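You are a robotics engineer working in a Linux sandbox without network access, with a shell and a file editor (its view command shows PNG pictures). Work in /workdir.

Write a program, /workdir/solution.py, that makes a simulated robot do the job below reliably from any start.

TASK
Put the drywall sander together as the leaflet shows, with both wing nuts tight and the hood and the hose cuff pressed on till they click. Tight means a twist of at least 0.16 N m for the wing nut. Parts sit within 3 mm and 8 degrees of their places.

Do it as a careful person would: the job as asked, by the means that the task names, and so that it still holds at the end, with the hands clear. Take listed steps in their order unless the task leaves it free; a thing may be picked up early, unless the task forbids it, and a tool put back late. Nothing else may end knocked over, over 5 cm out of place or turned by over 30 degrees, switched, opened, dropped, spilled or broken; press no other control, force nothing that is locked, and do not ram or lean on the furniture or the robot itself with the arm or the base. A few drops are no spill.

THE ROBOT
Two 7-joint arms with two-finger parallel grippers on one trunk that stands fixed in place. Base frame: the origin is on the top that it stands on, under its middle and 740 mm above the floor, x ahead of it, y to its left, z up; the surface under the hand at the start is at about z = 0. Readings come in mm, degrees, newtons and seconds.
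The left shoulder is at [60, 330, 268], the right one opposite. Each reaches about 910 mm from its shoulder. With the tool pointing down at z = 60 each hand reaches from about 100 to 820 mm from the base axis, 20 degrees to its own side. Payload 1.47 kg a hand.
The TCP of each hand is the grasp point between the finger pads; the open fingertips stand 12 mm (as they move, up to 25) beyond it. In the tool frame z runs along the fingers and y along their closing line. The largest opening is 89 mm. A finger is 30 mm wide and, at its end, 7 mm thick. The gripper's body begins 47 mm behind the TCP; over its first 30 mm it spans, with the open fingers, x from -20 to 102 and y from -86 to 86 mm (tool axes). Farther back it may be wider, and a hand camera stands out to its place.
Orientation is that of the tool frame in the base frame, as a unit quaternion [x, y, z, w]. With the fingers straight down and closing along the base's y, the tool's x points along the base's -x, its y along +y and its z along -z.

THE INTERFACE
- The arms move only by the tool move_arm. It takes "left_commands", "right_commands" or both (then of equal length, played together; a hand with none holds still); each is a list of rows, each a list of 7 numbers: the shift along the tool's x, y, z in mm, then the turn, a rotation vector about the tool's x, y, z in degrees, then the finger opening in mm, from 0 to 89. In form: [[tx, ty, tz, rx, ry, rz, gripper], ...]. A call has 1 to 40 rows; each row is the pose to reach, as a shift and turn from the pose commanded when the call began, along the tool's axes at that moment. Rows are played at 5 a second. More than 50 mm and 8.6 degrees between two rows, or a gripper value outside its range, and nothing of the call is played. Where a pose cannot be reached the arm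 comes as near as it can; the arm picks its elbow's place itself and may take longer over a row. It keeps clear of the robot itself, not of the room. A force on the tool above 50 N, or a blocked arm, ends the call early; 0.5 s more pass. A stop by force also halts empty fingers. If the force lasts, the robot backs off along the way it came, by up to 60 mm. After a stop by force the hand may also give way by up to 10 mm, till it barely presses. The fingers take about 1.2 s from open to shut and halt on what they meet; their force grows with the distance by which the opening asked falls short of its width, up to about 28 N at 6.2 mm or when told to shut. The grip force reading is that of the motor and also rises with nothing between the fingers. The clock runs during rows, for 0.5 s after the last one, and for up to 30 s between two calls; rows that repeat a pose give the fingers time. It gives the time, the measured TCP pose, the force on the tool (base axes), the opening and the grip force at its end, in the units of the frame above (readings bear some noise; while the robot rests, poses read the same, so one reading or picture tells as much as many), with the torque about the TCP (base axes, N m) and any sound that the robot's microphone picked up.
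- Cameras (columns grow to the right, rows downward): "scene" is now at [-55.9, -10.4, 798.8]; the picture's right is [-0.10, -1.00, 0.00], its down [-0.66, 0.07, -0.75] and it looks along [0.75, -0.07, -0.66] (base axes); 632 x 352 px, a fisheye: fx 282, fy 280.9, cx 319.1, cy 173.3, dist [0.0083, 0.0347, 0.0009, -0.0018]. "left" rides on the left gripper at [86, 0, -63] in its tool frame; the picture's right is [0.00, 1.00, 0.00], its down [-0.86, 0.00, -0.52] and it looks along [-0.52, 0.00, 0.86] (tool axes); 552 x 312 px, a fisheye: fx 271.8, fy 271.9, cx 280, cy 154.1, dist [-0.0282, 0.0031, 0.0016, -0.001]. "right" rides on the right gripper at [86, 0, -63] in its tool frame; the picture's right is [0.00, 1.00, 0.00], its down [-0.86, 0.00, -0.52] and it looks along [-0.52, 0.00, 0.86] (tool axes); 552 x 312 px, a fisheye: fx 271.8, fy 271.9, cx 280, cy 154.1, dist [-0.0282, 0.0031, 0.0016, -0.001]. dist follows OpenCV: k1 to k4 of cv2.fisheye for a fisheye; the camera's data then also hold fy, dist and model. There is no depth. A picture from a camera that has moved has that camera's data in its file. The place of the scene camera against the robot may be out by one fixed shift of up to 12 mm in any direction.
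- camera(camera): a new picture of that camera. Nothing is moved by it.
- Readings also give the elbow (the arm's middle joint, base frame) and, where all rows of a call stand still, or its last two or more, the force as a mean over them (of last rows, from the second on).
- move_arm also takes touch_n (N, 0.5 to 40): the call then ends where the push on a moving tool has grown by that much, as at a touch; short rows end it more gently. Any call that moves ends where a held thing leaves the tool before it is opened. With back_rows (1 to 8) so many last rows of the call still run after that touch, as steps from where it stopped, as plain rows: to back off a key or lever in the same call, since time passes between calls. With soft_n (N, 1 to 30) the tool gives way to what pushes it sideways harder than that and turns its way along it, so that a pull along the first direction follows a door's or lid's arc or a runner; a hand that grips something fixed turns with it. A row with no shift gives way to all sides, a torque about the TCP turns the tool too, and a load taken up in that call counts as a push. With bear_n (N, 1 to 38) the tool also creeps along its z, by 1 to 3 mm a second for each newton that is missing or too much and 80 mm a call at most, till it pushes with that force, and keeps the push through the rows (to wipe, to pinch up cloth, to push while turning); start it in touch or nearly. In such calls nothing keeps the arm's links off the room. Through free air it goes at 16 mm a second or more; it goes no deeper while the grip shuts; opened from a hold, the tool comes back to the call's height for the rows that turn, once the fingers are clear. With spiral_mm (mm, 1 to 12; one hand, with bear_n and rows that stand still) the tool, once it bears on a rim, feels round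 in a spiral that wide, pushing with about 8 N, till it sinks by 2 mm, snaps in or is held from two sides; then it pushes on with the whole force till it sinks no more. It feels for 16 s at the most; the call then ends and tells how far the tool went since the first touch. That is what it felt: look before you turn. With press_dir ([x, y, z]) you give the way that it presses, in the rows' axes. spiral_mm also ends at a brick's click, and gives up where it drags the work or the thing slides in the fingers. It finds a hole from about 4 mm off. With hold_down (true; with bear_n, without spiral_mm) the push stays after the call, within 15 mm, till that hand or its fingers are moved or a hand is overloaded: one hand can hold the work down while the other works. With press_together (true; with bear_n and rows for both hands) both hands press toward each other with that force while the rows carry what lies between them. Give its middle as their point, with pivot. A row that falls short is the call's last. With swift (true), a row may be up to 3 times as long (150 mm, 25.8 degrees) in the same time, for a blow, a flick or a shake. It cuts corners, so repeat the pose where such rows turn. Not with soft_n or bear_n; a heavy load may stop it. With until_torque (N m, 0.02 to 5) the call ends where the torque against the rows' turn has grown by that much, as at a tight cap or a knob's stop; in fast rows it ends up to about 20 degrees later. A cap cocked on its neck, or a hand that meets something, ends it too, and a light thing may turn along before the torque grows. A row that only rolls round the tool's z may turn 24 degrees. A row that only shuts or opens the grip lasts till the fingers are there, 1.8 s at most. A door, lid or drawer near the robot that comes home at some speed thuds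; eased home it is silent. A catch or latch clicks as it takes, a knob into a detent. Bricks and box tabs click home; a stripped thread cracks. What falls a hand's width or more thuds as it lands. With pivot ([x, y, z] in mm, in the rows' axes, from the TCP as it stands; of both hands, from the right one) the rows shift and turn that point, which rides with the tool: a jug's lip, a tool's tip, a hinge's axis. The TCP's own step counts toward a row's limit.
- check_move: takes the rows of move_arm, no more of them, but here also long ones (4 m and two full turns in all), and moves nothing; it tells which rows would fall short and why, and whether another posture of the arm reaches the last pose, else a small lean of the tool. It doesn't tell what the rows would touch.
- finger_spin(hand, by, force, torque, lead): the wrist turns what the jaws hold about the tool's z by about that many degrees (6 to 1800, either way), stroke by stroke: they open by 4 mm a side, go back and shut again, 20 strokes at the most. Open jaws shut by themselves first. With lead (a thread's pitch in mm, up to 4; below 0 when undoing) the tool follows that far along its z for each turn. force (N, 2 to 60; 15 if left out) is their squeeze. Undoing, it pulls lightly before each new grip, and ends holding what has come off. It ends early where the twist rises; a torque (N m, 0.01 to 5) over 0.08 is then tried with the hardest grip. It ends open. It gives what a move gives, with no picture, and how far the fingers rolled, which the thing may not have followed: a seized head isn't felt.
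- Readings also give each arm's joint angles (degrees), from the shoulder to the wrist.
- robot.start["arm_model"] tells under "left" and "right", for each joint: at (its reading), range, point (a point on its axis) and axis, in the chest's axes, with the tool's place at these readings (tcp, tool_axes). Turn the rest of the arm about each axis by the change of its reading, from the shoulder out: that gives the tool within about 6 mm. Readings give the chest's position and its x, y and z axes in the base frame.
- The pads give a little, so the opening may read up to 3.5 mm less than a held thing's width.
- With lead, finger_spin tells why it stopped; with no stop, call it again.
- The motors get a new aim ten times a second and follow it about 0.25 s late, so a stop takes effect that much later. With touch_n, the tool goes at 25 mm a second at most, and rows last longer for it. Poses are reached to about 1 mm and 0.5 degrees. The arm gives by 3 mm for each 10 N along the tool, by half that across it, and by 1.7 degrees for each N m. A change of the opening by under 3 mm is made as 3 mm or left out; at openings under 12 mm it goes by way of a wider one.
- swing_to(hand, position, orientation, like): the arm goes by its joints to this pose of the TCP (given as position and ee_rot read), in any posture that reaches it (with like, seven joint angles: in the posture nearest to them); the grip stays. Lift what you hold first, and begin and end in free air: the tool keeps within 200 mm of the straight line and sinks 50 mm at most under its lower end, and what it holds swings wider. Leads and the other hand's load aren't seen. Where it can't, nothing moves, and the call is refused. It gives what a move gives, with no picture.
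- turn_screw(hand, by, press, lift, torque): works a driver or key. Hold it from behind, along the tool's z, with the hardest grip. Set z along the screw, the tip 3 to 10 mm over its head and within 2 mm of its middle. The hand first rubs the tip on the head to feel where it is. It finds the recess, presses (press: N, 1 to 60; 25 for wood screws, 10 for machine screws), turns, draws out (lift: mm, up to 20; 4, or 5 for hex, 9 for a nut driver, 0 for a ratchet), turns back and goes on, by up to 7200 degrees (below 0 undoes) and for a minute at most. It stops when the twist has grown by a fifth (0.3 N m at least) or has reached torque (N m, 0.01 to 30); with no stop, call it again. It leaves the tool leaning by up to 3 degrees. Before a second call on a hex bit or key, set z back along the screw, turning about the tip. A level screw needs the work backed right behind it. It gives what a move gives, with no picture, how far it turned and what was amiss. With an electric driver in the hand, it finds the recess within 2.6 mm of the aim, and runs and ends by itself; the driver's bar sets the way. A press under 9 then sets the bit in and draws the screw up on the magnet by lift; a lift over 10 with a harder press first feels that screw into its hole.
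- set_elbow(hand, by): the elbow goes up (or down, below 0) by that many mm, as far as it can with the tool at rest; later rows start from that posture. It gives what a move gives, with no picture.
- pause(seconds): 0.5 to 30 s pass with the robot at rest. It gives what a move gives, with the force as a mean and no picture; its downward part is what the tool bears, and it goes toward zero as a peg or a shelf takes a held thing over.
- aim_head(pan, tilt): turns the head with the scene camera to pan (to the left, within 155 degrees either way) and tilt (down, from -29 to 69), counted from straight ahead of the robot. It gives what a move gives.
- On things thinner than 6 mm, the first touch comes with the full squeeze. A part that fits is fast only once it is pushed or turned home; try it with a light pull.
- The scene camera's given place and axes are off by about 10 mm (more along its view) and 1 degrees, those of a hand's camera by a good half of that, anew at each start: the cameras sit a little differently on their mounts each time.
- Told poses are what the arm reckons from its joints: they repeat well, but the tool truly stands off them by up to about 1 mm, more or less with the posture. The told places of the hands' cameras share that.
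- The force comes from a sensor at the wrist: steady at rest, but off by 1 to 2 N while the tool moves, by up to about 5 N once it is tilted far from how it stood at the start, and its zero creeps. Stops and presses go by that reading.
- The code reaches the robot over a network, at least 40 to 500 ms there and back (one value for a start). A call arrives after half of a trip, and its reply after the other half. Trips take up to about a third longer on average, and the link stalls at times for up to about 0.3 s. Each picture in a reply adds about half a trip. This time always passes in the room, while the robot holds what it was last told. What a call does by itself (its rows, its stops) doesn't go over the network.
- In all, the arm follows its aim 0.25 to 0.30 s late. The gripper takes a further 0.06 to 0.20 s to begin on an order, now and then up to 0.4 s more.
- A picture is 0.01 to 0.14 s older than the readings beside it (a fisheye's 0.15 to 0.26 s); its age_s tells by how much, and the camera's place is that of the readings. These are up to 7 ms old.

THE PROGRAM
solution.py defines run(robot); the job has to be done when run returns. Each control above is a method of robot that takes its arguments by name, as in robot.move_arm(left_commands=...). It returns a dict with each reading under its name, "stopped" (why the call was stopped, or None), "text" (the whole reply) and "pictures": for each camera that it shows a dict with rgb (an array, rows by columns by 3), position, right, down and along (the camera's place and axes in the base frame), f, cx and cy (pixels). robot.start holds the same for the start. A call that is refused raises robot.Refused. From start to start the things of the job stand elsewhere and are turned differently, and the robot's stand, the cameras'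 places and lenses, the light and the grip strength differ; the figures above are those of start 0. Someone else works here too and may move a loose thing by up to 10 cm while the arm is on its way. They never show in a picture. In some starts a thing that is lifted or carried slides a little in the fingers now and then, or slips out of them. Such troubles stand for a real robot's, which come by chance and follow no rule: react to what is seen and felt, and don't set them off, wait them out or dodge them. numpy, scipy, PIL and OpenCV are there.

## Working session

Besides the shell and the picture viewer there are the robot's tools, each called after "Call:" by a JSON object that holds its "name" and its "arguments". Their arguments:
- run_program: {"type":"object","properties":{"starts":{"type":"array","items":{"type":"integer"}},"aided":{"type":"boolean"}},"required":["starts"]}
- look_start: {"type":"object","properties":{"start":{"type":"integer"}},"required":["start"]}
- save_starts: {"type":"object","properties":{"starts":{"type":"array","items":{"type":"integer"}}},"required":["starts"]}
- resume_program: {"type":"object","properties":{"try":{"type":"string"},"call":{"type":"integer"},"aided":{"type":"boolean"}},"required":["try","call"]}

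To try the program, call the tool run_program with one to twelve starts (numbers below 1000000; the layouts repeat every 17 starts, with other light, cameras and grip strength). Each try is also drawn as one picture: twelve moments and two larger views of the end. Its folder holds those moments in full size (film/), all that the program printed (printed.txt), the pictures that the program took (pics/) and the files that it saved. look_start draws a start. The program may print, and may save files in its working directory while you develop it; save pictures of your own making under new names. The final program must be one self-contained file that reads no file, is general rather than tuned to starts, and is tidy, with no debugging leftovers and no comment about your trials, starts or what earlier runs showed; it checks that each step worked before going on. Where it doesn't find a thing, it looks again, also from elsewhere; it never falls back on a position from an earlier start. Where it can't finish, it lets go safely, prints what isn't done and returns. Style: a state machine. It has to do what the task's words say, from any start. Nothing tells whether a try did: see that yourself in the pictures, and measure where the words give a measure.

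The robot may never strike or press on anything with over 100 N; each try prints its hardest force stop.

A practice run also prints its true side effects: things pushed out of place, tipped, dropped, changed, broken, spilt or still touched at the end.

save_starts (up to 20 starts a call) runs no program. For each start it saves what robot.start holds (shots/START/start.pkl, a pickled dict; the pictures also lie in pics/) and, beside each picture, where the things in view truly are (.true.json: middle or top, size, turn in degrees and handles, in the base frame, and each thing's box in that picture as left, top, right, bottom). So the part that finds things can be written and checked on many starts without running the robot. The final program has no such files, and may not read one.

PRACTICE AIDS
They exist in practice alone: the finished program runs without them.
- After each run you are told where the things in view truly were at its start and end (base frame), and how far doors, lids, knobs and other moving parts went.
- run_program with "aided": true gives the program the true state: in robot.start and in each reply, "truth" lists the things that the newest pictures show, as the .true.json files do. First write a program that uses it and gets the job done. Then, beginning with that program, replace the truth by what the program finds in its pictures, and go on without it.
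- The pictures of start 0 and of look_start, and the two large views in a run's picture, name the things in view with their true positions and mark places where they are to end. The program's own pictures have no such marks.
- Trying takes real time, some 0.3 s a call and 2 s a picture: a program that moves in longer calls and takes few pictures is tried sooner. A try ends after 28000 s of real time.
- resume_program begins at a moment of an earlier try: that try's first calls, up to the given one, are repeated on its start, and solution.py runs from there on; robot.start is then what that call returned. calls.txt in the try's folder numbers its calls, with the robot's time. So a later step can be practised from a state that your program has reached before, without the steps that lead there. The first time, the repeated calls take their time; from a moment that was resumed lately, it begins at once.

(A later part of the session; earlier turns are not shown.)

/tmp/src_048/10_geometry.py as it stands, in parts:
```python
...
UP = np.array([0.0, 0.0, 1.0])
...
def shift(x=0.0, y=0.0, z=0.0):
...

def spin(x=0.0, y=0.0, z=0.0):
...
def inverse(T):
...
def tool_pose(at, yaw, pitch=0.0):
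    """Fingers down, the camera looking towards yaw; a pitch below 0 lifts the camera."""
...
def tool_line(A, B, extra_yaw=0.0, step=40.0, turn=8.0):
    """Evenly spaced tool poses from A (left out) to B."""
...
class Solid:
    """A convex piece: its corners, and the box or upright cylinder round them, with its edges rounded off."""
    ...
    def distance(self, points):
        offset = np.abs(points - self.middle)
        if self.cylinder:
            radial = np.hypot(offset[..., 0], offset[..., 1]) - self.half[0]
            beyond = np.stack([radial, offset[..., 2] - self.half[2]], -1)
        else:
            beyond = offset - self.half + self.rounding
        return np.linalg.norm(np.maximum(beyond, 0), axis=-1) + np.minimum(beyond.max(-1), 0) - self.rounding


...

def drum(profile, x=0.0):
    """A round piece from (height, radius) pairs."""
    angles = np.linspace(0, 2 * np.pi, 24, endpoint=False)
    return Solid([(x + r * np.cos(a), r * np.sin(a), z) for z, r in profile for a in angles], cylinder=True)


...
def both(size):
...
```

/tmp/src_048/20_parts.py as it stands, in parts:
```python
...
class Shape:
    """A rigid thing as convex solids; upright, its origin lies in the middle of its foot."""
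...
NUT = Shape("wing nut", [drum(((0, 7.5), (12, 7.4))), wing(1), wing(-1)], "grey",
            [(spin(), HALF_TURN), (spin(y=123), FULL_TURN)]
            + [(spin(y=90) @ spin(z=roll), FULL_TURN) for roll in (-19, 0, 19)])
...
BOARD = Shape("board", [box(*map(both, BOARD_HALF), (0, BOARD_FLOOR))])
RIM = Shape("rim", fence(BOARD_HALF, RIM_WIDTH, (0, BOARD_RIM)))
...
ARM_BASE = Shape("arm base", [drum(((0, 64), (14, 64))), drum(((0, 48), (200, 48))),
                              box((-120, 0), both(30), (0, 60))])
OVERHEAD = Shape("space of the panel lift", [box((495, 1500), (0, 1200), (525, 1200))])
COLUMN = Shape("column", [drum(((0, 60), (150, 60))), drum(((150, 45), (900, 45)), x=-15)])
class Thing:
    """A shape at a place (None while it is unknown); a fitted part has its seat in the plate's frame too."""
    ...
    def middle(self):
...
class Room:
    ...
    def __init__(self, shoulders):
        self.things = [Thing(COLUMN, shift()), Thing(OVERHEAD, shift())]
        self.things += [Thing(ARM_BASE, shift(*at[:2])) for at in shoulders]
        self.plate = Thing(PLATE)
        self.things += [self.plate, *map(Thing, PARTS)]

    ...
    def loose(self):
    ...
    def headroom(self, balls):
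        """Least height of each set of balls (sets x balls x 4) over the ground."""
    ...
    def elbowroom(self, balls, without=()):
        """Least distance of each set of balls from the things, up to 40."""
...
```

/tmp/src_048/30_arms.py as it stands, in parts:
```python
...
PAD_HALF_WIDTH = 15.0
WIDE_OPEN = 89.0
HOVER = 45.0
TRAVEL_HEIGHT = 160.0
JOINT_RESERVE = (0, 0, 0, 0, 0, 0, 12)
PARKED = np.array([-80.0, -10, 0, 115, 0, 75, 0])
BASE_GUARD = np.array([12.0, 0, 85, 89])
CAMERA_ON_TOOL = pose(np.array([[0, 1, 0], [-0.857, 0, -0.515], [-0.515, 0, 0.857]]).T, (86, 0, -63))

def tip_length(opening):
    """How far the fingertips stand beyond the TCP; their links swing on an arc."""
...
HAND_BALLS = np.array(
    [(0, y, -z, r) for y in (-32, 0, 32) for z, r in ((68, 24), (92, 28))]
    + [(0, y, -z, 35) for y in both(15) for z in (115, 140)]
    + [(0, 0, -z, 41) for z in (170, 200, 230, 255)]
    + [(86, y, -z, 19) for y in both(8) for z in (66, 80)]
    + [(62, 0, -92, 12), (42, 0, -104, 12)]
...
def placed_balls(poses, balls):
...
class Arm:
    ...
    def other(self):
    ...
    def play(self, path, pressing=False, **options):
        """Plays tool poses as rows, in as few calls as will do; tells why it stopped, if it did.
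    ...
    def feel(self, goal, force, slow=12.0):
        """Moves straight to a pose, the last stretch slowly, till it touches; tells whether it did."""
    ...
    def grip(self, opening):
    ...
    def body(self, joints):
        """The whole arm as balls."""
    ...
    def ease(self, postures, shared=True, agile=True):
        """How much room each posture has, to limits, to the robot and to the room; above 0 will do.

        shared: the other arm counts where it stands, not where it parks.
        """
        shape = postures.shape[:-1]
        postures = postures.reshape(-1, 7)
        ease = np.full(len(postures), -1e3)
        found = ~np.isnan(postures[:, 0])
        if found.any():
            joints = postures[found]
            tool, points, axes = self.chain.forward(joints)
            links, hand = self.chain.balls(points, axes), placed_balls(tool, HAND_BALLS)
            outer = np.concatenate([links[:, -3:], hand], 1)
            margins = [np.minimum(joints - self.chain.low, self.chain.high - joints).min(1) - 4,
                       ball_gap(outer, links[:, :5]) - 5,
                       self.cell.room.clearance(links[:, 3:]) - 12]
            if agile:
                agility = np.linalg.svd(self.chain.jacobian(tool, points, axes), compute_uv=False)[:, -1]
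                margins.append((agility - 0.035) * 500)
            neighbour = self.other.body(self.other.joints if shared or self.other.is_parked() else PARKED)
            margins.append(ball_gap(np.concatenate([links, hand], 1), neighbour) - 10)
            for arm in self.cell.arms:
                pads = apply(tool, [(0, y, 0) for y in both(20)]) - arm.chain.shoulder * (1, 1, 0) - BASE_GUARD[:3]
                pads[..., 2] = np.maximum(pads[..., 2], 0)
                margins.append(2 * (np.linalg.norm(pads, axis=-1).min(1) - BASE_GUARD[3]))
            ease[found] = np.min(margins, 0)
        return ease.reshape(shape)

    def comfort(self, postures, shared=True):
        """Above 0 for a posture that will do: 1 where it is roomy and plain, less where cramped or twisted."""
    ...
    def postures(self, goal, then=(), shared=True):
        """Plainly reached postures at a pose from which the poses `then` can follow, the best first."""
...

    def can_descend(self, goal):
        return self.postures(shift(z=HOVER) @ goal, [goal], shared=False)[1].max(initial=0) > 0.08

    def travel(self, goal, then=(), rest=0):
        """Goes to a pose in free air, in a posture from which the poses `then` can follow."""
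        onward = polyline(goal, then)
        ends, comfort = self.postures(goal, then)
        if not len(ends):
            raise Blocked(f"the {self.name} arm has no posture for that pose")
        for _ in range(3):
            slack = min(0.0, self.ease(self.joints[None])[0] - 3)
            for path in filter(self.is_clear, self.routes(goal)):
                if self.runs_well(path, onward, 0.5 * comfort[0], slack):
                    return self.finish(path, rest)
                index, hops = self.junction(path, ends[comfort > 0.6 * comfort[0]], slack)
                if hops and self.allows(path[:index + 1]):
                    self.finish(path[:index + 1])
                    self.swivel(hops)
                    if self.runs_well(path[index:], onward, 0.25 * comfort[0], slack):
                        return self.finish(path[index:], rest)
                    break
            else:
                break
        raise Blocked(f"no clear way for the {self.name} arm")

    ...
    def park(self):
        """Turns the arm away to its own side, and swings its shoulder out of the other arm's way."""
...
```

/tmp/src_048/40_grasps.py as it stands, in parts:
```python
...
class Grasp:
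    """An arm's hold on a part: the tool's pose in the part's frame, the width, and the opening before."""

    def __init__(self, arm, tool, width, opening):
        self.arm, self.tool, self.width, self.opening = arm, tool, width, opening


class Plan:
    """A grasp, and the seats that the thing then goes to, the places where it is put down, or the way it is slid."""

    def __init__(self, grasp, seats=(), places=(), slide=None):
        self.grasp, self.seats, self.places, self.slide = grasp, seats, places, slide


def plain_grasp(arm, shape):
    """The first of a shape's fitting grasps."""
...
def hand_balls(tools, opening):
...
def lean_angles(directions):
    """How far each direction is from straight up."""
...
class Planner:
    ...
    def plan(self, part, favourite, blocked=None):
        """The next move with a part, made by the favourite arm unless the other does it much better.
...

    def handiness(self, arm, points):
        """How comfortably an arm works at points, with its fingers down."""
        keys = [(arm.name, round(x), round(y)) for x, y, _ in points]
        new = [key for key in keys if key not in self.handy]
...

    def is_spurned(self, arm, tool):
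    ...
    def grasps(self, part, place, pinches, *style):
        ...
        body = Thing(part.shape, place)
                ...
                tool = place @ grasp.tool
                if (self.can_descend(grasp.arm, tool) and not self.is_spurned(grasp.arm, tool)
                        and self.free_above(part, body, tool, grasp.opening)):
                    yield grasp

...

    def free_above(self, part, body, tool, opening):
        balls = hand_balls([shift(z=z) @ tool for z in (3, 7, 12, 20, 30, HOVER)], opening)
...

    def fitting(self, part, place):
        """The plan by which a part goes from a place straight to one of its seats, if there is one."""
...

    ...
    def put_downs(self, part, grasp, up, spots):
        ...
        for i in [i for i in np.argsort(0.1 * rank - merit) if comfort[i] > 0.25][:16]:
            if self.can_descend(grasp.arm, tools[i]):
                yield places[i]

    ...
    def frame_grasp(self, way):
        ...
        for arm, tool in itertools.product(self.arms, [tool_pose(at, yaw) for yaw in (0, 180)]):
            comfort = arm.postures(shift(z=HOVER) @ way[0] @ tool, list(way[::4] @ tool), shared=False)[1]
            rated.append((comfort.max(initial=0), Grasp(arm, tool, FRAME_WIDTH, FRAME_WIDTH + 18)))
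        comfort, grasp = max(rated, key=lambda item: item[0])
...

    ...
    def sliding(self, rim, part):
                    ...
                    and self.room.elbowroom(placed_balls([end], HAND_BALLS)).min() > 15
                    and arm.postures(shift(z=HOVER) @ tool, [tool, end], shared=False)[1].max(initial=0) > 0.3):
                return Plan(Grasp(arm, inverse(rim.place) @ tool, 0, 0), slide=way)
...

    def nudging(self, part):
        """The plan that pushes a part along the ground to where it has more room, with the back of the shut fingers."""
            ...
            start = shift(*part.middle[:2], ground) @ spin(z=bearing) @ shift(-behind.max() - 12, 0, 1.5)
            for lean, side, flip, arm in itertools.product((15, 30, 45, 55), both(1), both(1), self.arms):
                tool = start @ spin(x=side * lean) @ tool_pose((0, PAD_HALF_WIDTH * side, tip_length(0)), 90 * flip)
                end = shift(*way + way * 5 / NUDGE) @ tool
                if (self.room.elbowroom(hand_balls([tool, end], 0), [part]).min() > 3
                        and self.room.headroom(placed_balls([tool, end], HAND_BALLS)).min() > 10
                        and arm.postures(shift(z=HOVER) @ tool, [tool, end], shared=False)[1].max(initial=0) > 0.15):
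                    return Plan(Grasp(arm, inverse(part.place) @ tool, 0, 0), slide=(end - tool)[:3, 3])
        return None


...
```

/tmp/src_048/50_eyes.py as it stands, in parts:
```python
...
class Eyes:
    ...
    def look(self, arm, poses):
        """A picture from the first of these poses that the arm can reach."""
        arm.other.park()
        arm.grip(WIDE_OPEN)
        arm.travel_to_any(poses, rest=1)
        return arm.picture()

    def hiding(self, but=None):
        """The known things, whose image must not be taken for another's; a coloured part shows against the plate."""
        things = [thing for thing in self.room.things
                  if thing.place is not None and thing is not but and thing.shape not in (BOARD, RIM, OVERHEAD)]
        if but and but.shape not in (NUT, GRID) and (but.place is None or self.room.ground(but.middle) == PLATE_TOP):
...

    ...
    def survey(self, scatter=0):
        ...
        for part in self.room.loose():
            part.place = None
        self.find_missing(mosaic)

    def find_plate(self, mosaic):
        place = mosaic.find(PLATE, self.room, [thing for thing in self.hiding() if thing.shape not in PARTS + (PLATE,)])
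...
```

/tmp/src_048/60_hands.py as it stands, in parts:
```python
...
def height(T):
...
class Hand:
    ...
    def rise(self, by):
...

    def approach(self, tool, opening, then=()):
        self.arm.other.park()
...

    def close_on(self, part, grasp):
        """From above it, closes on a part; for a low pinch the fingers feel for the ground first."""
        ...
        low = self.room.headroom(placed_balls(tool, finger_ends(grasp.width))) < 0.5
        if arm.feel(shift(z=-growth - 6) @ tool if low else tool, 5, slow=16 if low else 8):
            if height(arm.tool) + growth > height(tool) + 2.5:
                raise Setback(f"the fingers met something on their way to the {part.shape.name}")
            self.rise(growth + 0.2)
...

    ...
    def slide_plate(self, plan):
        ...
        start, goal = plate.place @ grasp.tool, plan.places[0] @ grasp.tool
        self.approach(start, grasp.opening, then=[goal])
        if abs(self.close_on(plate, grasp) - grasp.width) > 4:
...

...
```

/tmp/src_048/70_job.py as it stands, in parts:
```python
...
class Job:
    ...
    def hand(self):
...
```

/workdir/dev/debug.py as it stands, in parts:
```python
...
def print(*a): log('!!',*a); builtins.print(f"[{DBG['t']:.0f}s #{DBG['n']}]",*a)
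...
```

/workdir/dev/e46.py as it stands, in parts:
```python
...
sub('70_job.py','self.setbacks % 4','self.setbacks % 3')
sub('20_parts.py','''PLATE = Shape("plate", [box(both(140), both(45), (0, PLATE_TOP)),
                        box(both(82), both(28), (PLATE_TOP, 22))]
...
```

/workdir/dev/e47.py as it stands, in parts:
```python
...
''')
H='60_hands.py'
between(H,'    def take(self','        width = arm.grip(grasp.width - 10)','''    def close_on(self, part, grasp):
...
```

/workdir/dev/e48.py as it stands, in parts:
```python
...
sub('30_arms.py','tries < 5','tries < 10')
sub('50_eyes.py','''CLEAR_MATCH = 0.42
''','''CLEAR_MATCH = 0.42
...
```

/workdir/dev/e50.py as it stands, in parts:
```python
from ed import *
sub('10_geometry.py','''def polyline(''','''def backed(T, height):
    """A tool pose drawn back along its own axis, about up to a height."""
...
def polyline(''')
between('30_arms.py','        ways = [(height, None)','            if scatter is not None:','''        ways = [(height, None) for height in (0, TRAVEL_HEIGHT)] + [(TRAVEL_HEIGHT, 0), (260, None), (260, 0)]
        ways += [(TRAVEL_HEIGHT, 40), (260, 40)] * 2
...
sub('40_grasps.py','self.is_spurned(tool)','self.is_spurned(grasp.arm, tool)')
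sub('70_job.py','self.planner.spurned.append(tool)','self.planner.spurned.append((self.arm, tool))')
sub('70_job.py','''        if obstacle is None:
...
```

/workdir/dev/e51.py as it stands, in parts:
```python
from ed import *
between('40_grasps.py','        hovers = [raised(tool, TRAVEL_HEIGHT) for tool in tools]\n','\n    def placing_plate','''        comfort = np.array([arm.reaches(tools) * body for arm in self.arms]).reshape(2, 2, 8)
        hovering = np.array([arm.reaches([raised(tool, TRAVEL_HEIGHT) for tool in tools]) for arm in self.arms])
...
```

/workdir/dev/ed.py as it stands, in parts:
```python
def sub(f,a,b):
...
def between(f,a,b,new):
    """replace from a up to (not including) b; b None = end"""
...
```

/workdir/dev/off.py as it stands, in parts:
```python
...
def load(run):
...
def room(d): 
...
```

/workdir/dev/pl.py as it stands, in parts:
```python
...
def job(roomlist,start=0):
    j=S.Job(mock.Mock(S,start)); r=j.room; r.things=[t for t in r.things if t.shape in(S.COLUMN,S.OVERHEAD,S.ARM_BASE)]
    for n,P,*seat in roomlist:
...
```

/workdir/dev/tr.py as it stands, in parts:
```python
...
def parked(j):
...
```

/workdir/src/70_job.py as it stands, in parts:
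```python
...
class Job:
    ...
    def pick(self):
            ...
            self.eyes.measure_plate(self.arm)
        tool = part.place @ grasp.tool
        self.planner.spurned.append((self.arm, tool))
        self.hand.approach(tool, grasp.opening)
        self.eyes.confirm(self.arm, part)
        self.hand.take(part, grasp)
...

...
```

```bash
cd /workdir/dev && cat ed.py t27.py && cat > e52.py <<'E'
from ed import *
sub('10_geometry.py','''            beyond = np.stack([radial, offset[..., 2] - self.half[2]], -1)
''','''            beyond = np.stack([radial, offset[..., 2] - self.half[2]], -1) + self.rounding
''')
sub('10_geometry.py','''def drum(profile, x=0.0):''','''def drum(profile, x=0.0, rounding=0.0):''')
sub('10_geometry.py','''    return Solid([(x + r * np.cos(a), r * np.sin(a), z) for z, r in profile for a in angles], cylinder=True)
''','''    corners = [(x + r * np.cos(a), r * np.sin(a), z) for z, r in profile for a in angles]
    return Solid(corners, cylinder=True, rounding=rounding)
''')
sub('20_parts.py','''OVERHEAD = Shape(''','''GUARD = Shape("space that the robot keeps free round an arm's base",
              [drum(((27, 69), (95, 69)), x=16, rounding=8), drum(((95, 54), (200, 54)), x=11)])
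OVERHEAD = Shape(''')
sub('20_parts.py','''[Thing(ARM_BASE, shift(*at[:2])) for at in shoulders]''','''[Thing(shape, shift(*at[:2])) for at in shoulders for shape in (ARM_BASE, GUARD)]''')
sub('50_eyes.py','''(BOARD, RIM, OVERHEAD)''','''(BOARD, RIM, GUARD, OVERHEAD)''')
sub('30_arms.py','''BASE_GUARD = np.array([12.0, 0, 85, 89])
''','')
between('30_arms.py','''            for arm in self.cell.arms:
                pads''','''            ease[found]''','')
sub('30_arms.py','''HOVER = 45.0
''','''HOVER, LAST_DROP = 45.0, 6.0
''')
sub('40_grasps.py','''    """An arm's hold on a part: the tool's pose in the part's frame, the width, and the opening before."""

    def __init__(self, arm, tool, width, opening):
        self.arm, self.tool, self.width, self.opening = arm, tool, width, opening
''','''    """An arm's hold on a part: the tool's pose in the part's frame, the width, and the opening before.

    slope: the way up from just over the grasp to where the hand hovers.
    """

    def __init__(self, arm, tool, width, opening):
        self.arm, self.tool, self.width, self.opening = arm, tool, width, opening
        self.slope = (HOVER - LAST_DROP) * UP

    def way_down(self, place):
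        """The tool's poses from hovering down to a part at a place."""
        low = shift(z=LAST_DROP) @ place @ self.tool
        return [shift(*self.slope) @ low, low, place @ self.tool]
''')
sub('40_grasps.py','''                if (self.can_descend(grasp.arm, tool) and not self.is_spurned(grasp.arm, tool)
                        and self.free_above(part, body, tool, grasp.opening)):
''','''                if (not self.is_spurned(grasp.arm, tool) and self.choose_slope(part, body, grasp)
                        and self.can_descend(grasp.arm, grasp.way_down(place))):
''')
between('40_grasps.py','''    def free_above(''','''    def fitting(''','''    def choose_slope(self, part, body, grasp):
        """Gives a grasp a free way down, plumb or else along the fingers; tells whether there is one."""
        tool = body.place @ grasp.tool
        for grasp.slope in ((HOVER - LAST_DROP) * UP, -HOVER * tool[:3, 2]):
            rises = [3 * UP] + [LAST_DROP * UP + share * grasp.slope for share in (0, 0.15, 0.35, 0.6, 1)]
            balls = hand_balls([shift(*rise) @ tool for rise in rises], grasp.opening)
            if min(self.room.elbowroom(balls, [part]).min(), body.distance(balls).min()) > self.least_room:
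                return True
        return False

''')
between('40_grasps.py','''    def can_descend(''','''    def handiness(''','''    def can_descend(self, arm, way):
        """Whether an arm can come down by these poses; the answer serves for the ways near them too."""
        key = (arm.name, *np.round(way[0][:3, 3] / 25), *np.round(way[0][:3, 1:3].ravel() * 12))
        if key not in self.descents:
            self.descents[key] = arm.comfort_along(way) > 0.08
        return self.descents[key]

''')
sub('40_grasps.py','''self.can_descend(grasp.arm, tools[i])''','''self.can_descend(grasp.arm, [shift(z=HOVER) @ tools[i], tools[i]])''')
between('30_arms.py','''    def can_descend(''','''    def travel(''','''    def comfort_along(self, poses):
        """The comfort of the best posture in which the arm can follow these poses, once the other one is parked."""
        return self.postures(poses[0], poses[1:], shared=False)[1].max(initial=0)

''')
sub('40_grasps.py','''            comfort = arm.postures(shift(z=HOVER) @ way[0] @ tool, list(way[::4] @ tool), shared=False)[1]
            rated.append((comfort.max(initial=0), Grasp(''','''            comfort = arm.comfort_along([shift(z=HOVER) @ way[0] @ tool, *way[::4] @ tool])
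            rated.append((comfort, Grasp(''')
sub('40_grasps.py','''arm.postures(shift(z=HOVER) @ tool, [tool, end], shared=False)[1].max(initial=0) > 0.3''','''arm.comfort_along([shift(z=HOVER) @ tool, tool, end]) > 0.3''')
sub('40_grasps.py','''                if (self.room.elbowroom(hand_balls([tool, end], 0), [part]).min() > 3
                        and self.room.headroom(placed_balls([tool, end], HAND_BALLS)).min() > 10
                        and arm.postures(shift(z=HOVER) @ tool, [tool, end], shared=False)[1].max(initial=0) > 0.15):
                    return Plan(Grasp(arm, inverse(part.place) @ tool, 0, 0), slide=(end - tool)[:3, 3])
''','''                grasp = Grasp(arm, inverse(part.place) @ tool, 0, 0)
                if (self.room.elbowroom(hand_balls([tool, end, shift(z=HOVER) @ end], 0), [part]).min() > 3
                        and self.room.headroom(placed_balls([tool, end], HAND_BALLS)).min() > 10
                        and self.choose_slope(part, part, grasp)
                        and arm.comfort_along([*grasp.way_down(part.place), end]) > 0.15):
                    return Plan(grasp, slide=(end - tool)[:3, 3])
''')
between('60_hands.py','''    def approach(''','''    def close_on(''','''    def approach(self, thing, grasp, then=()):
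        """Hovers over a thing, ready to come down to a grasp."""
        hover, *down = grasp.way_down(thing.place)
        self.arm.other.park()
        self.arm.grip(grasp.opening)
        self.arm.travel(hover, then=[*down, *then], rest=1)

    def come_down(self, thing, grasp, beyond, force, slow):
        """Feels its way down to a grasp and so far beyond it; returns how high over the grasp it touched, if it did."""
        _, low, tool = grasp.way_down(thing.place)
        aslant = grasp.slope[:2].any()
        if (aslant and self.arm.feel(low, force, slow=8)) or self.arm.feel(shift(z=-beyond) @ tool, force, slow):
            return height(self.arm.tool) - height(tool)
        return None

''')
sub('60_hands.py','''        if arm.feel(shift(z=-growth - 6) @ tool if low else tool, 5, slow=16 if low else 8):
            if height(arm.tool) + growth > height(tool) + 2.5:
''','''        touch = self.come_down(part, grasp, growth + 6 if low else 0, 5, slow=16 if low else 8)
        if touch is not None:
            if touch + growth > 2.5:
''')
sub('60_hands.py','''        part.place = None
        self.rise(HOVER)
''','''        part.place = None
        low = shift(z=LAST_DROP) @ arm.commanded
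        arm.play([low, *tool_line(low, shift(*grasp.slope) @ low, step=15)])
''')
sub('60_hands.py','''        arm.other.park()
        arm.grip(0)
        arm.travel(shift(z=HOVER) @ tool, then=[tool, shift(*way) @ tool], rest=1)
        arm.feel(shift(z=-4) @ tool, 4, slow=12)
        if height(arm.tool) > height(tool) + 1.5:
''','''        self.approach(thing, plan.grasp, then=[shift(*way) @ tool])
        if (self.come_down(thing, plan.grasp, 4, 4, slow=12) or 0) > 1.5:
''')
sub('60_hands.py','''self.approach(start, grasp.opening, then=[goal])''','''self.approach(plate, grasp, then=[goal])''')
sub('70_job.py','''        tool = part.place @ grasp.tool
        self.planner.spurned.append((self.arm, tool))
        self.hand.approach(tool, grasp.opening)
''','''        self.planner.spurned.append((self.arm, part.place @ grasp.tool))
        self.hand.approach(part, grasp)
''')
E
python3 e52.py && cd .. && python3 dev/build.py && sed -i 's/S.COLUMN,S.OVERHEAD,S.ARM_BASE/S.COLUMN,S.OVERHEAD,S.ARM_BASE,S.GUARD/g' dev/pl.py && grep -n "free_above\|can_descend\|BASE_GUARD" src/*
```

```text
def sub(f,a,b):
    f='/workdir/src/'+f; t=open(f).read(); assert t.count(a)==1,(f,a,t.count(a)); open(f,'w').write(t.replace(a,b))
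def between(f,a,b,new):
    """replace from a up to (not including) b; b None = end"""
    f='/workdir/src/'+f; t=open(f).read(); assert t.count(a)==1,(f,a,t.count(a)); i=t.index(a); j=len(t) if b is None else t.index(b,i+1)
    open(f,'w').write(t[:i]+new+t[j:])
from tr import *
def margins(a,joints):
    tool, points, axes = a.chain.forward(joints)
    links, hand = a.chain.balls(points, axes), placed_balls(tool, HAND_BALLS)
    outer = np.concatenate([links[:, -3:], hand], 1)
    m=[np.minimum(joints - a.chain.low, a.chain.high - joints).min(1) - 4, ball_gap(outer, links[:, :5]) - 5, a.cell.room.clearance(links[:, 3:]) - 12,(np.linalg.svd(a.chain.jacobian(tool, points, axes), compute_uv=False)[:, -1]-.035)*500, ball_gap(np.concatenate([links, hand], 1), a.other.body(PARKED)) - 10]
    return np.array(m).T
if __name__=='__main__':
  d=load('047_start8'); p=min(d['plans'],key=lambda p:abs(p['n']-194)); j=parked(job(p['room'])); P=j.planner
  for t in j.room.things:
    if t.place is not None: print(t.shape.name,t.middle,heading(t.place[:3,0]),t.place[:3,3])
  for A in j.cell.arms:
    for yaw in range(-96,264,45):
      for z in (42,106,160):
        T=tool_pose((113,136,z),yaw); q=A.chain.solve(T[None])[0]; q=q[~np.isnan(q[:,0])]
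        if not len(q): print(A.name,yaw,z,'none'); continue
        e=A.comfort(q,False)+1e-3*A.ease(q,False); k=e.argmax(); print(A.name[0],yaw,z,q[k].round(),margins(A,q[k:k+1])[0].round(),'%.2f'%e[k],'body %.0f'%j.room.elbowroom(placed_balls([T],HAND_BALLS))[0],A.postures(T,[tool_pose((113,136,42),yaw)],False)[1][:1].round(2).tolist())
src/40_grasps.py:176:    def can_descend(self, arm, way):
src/40_grasps.py:249:                        and self.can_descend(grasp.arm, grasp.way_down(place))):
src/40_grasps.py:347:            if self.can_descend(grasp.arm, [shift(z=HOVER) @ tools[i], tools[i]]):
```

```bash
cd /workdir/dev && cat tr.py | head -40 && cat > t33.py <<'E'
from t27 import *
for run,ns in (('048_start33',(481,560,590,756)),('048_start16',(339,429,491,624)),('048_start50',(440,500))):
  d=load(run)
  for n in ns:
    p=min(d['plans'],key=lambda p:abs(p['n']-n)); j=parked(job(p['room'])); P=j.planner
    nut=min([t for t in j.room.loose() if t.shape is NUT and t.place is not None],key=lambda t:t.middle[2])
    for fav in j.cell.arms[::-1]:
      P.spurned=[]
      for k in range(3):
        t=time.process_time(); m=P.plan(nut,fav)
        if not m: print(run,n,nut.middle,'none',bool(P.nudging(nut))); break
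        g=m.grasp; T=nut.place@g.tool; print(run,n,g.arm.name,'w%.0f/%.0f lean %.0f'%(g.width,g.opening,lean_angles(-T[:3,2])),T[:3,3],g.slope,P.least_room,'%.0fs'%(time.process_time()-t),end=' '); P.spurned.append((g.arm,T))
        try: j.hands[g.arm].approach(nut,g); print('ok',g.arm.joints,end=' '); g.arm.park(); print()
        except Setback as e: print(e)
        parked(j)
        for a in j.cell.arms: a.commanded=a.tool
      break
E
OMP_NUM_THREADS=1 timeout 550 python3 t33.py
```

```text
from pl import *
from solution import *
import re,glob
NAME={'sander plate':PLATE,'clamp bar':BAR,'wing nut':NUT,'dust grid':GRID,'sander hood':HOOD,'suction ring':RING,'hose cuff':CUFF}
def parked(j):
    for a in j.cell.arms: j.cell.robot.set(a.name,PARKED*1)
    j.cell.reading.update(j.cell.robot.r)
    for a in j.cell.arms: a.commanded=a.tool
    return j
def truth_room(i):
    L=[]
    for t in mock.truth(i):
        c,yaw=np.array(t['centre'],float),t['yaw']
        if 'board' in t['name']: P=shift(*c[:2])@spin(z=yaw); L+=[('board',P),('rim',P)]
        elif 'leaflet' in t['name']: L.append(('leaflet',shift(*c[:2])@spin(z=yaw+90)@shift(-99)@spin(y=27)))
        elif t['name'] in NAME:
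            s=NAME[t['name']]; tilt=t['tilt']
            R=spin() if tilt<20 else spin(x=108) if s is HOOD else spin(y=94) if s is CUFF else spin(y=90)
            L.append((s.name,s.resting(spin(z=yaw)@R,c,0 if s is PLATE or (s is NUT and c[2]<11) else 6)))
    return L
def room_of(i):
    fs=sorted(glob.glob(f'/workdir/runs/04*_start{i}/data.pkl'))
    return load(fs[-1].split('/')[-2])['plans'][0]['room'] if fs else truth_room(i)
if __name__=='__main__':
  for i in map(int,sys.argv[2:]):
    j=parked(job(room_of(i))); P=j.planner; t=time.process_time(); c=P.stud_comfort(j.room.plate.place); m=P.placing_plate(j.room.plate.place); s=f'{i} comfort {c:.2f}'
    if m:
        d=inverse(j.room.plate.place)@m.places[0]; s+=f' move {m.grasp.arm.name} {(m.places[0]-j.room.plate.place)[:2,3]} {heading(d[:3,0]):.0f} -> {P.stud_comfort(m.places[0]):.2f} ({time.process_time()-t:.0f}s)'; j.room.move_plate(m.places[0])
    print(s,simulate(j) if sys.argv[1]=='s' else '',flush=True)
048_start33 481 [ 130.5 -267.4    8.9] none False
048_start33 560 [ 132.3 -268.8    7.4] none False
048_start33 590 [ 132.3 -268.1    7.4] none False
048_start33 756 [ 132.3 -268.     7.5] none False
048_start16 339 [ 131.4 -267.3    7. ] none False
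048_start16 429 [ 133.4 -267.5    7.6] none False
048_start16 491 left w32/48 lean 30 [ 138.7 -263.4   29. ] [10.9 19.7 39. ] 0.8 7s ok [ 28.7  36.   48.5 122.9 -13.4  12.1 140.4] 
048_start16 491 [ 132.8 -267.2    7.5] none False
048_start16 624 left w32/48 lean 30 [ 138.9 -262.9   29.1] [10.5 19.9 39. ] 0.8 11s ok [ 29.   35.5  48.1 123.4 -13.8  11.3 141.9] 
048_start16 624 right w32/48 lean 36 [ 139.9 -261.1   29. ] [12.3 23.4 36.4] 0.8 9s ok [ -6.5 -37.7  67.6 163.9  24.9  73.8 -33.7] 
048_start16 624 left w32/48 lean 42 [ 140.8 -259.3   28.6] [14.1 26.6 33.4] 0.8 7s ok [ 17.3  44.   56.6 130.6  -6.3  -2.3 -54.4] 
048_start50 440 left w32/48 lean 30 [ 137.5 -262.1   29.2] [10.7 19.8 39. ] 0.8 12s ok [ 28.7  35.6  48.5 123.4 -13.5  11.6 141. ] 
048_start50 440 right w32/48 lean 36 [ 138.4 -260.2   29. ] [12.6 23.2 36.4] 0.8 12s ok [ -6.6 -37.6  67.5 163.9  25.1  74.  -33.2] 
048_start50 440 left w32/48 lean 42 [ 139.4 -258.5   28.6] [14.4 26.5 33.4] 0.8 9s ok [ 17.   44.2  56.9 130.5  -5.9  -1.8 -55.4] 
048_start50 500 left w32/48 lean 30 [ 137.5 -262.9   29.1] [11.  19.6 39. ] 0.8 11s ok [ 28.5  36.   48.7 123.  -13.3  12.2 139.9] 
048_start50 500 right w32/48 lean 36 [ 138.9 -260.4   29. ] [12.9 23.1 36.4] 0.8 11s ok [ -7.  -37.2  67.3 163.8  24.9  73.9 -32.8] 
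048_start50 500 left w32/48 lean 42 [ 139.8 -258.7   28.6] [14.7 26.3 33.4] 0.8 9s ok [ 16.7  44.6  57.3 130.1  -5.4  -0.9 -56.8] 
```

```bash
cd /workdir/dev && cat > e53.py <<'E'
from ed import *
sub('20_parts.py','drum(((27, 69), (95, 69)), x=16, rounding=8)','drum(((28, 67.5), (95, 67.5)), x=16, rounding=8)')
sub('40_grasps.py','''            for lean, side, flip, arm in itertools.product((15, 30, 45, 55), both(1), both(1), self.arms):
                tool = start @ spin(x=side * lean) @ tool_pose((0, PAD_HALF_WIDTH * side, tip_length(0)), 90 * flip)
''','''            for aside, lean, side, flip, arm in itertools.product((0, 5), (15, 30, 40, 50), both(1), both(1), self.arms):
                corner = start @ shift(y=-side * aside) @ spin(x=side * lean)
                tool = corner @ tool_pose((0, PAD_HALF_WIDTH * side, tip_length(0)), 90 * flip)
''')
sub('40_grasps.py','''                if (self.room.elbowroom(hand_balls([tool, end, shift(z=HOVER) @ end], 0), [part]).min() > 3
''','''                course = [*np.linspace(tool, end, 6), shift(z=HOVER) @ end]
                if (self.room.elbowroom(hand_balls(course, 0), [part]).min() > 1
''')
E
python3 e53.py && cd .. && python3 dev/build.py && cd dev && cat > t34.py <<'E'
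from t27 import *
for run,ns in (('048_start33',(560,590,756)),('048_start16',(429,491)),('048_start50',(440,))):
  d=load(run)
  for n in ns:
    p=min(d['plans'],key=lambda p:abs(p['n']-n)); j=parked(job(p['room'])); P=j.planner
    nut=min([t for t in j.room.loose() if t.shape is NUT and t.place is not None],key=lambda t:t.middle[2])
    for what in (lambda:P.plan(nut,j.cell.arms[0]),lambda:P.nudging(nut)):
        t=time.process_time(); m=what()
        if not m: print(run,n,nut.middle,'none'); continue
        g=m.grasp; T=nut.place@g.tool; print(run,n,g.arm.name,'w%.0f/%.0f lean %.0f'%(g.width,g.opening,lean_angles(-T[:3,2])),T[:3,3],g.slope,m.slide,P.least_room,'%.0fs'%(time.process_time()-t),end=' ')
        try: j.hands[g.arm].approach(nut,g); print('ok',g.arm.joints,end=' '); g.arm.park(); print()
        except Setback as e: print(e)
        parked(j)
        for a in j.cell.arms: a.commanded=a.tool
E
OMP_NUM_THREADS=1 timeout 550 python3 t34.py
```

```text
048_start33 560 left w32/48 lean 30 [ 138.1 -264.8   29.1] [10.8 19.8 39. ] None 0.8 5s ok [ 29.1  36.   48.2 122.7 -13.7  11.9 141. ] 
048_start33 560 left w0/0 lean 30 [ 155.8 -290.4   30. ] [17.2 14.5 39. ] [-38.6  46.    0. ] 0.8 1s ok [ 27.7  47.8  51.8 104.6 -12.7  32.7 115.6] 
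048_start33 590 left w32/48 lean 30 [ 137.7 -264.8   29.1] [10.8 19.8 39. ] None 0.8 5s ok [ 29.2  36.   48.2 122.8 -13.7  11.9 141. ] 
048_start33 590 left w0/0 lean 30 [ 155.8 -289.7   30. ] [17.2 14.5 39. ] [-38.6  46.    0. ] 0.8 1s ok [ 27.6  47.7  51.9 104.8 -12.6  32.6 115.5] 
048_start33 756 left w32/48 lean 30 [ 137.8 -264.6   29.1] [10.9 19.7 39. ] None 0.8 16s ok [ 28.9  36.1  48.4 122.6 -13.4  12.2 140.3] 
048_start33 756 left w0/0 lean 30 [ 155.8 -289.5   30. ] [17.2 14.5 39. ] [-38.6  46.    0. ] 0.8 1s ok [ 27.6  47.7  51.9 104.8 -12.6  32.6 115.5] 
048_start16 429 left w31/47 lean 30 [ 138.5 -264.3   29.1] [10.  20.1 39. ] None 0.8 5s ok [ 29.9  35.2  47.3 123.5 -14.5  10.6 144.1] 
048_start16 429 left w0/0 lean 30 [ 156.7 -288.8   30. ] [17.2 14.5 39. ] [-38.6  46.    0. ] 0.8 1s ok [ 27.4  47.7  51.9 104.9 -12.6  32.6 115.4] 
048_start16 491 left w32/48 lean 30 [ 137.9 -264.9   29. ] [10.9 19.7 39. ] None 0.8 11s ok [ 29.   36.1  48.3 122.6 -13.5  12.1 140.6] 
048_start16 491 [ 132.8 -267.2    7.5] none
048_start50 440 left w32/48 lean 30 [ 136.3 -264.3   29.1] [10.7 19.8 39. ] None 0.8 13s ok [ 29.3  35.8  48.2 123.  -13.7  11.7 141.3] 
048_start50 440 left w0/0 lean 30 [ 155.  -287.6   30. ] [17.2 14.5 39. ] [-38.6  46.    0. ] 0.8 1s ok [ 27.4  47.4  51.9 105.4 -12.4  32.3 115.4] 
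```

```bash
cd /workdir; ls; ls src dev; wc -l src/* solution.py
```

```text
__pycache__
dev
log.txt
pics
runs
shots
solution.py
src
start0
dev:
a.py
b.py
build.py
cal0.py
cal_r.npy
collect.py
debug.py
ds.py
e1.py
e46.py
e46b.py
e47.py
e47b.py
e48.py
e49.py
e50.py
e51.py
e52.py
e53.py
ed.py
hand.py
hard.py
hard2.py
hard3.py
k6.py
k7.py
k8.py
k9.py
keep.py
keep2.py
keep3.py
keep4.py
keep5.py
kin0.py
lib0.py
mock.py
ncw.py
nuts.py
off.py
pl.py
pp.py
r1.py
r2.py
rolls.py
s0.py
s1.py
s2.py
s3.py
s4.py
s5.py
s6.py
show.py
t1.py
t10.py
t11.py
t12.py
t13.py
t14.py
t2.py
t20.py
t21.py
t22.py
t23.py
t24.py
t25.py
t26.py
t27.py
t28.py
t29.py
t3.py
t30.py
t31.py
t32.py
t33.py
t34.py
t4.py
t5.py
t6.py
t7.py
t8.py
t9.py
top.py
top2.py
tr.py
v1.py
v2.py
v3.py
v4.py
vis.py
x1.py
x2.py
x3.py
x4.py
x5.py
x6.py
x7.py
x8.py
x9.py
x_keep.py
x_keep2.py
x_nut.py
xlib.py
y1.py
y2.py

src:
10_geometry.py
20_parts.py
25_vision.py
30_arms.py
40_grasps.py
50_eyes.py
60_hands.py
70_job.py
   187 src/10_geometry.py
   160 src/20_parts.py
   464 src/25_vision.py
   477 src/30_arms.py
   512 src/40_grasps.py
   205 src/50_eyes.py
   294 src/60_hands.py
   220 src/70_job.py
  2519 solution.py
  5038 total
```

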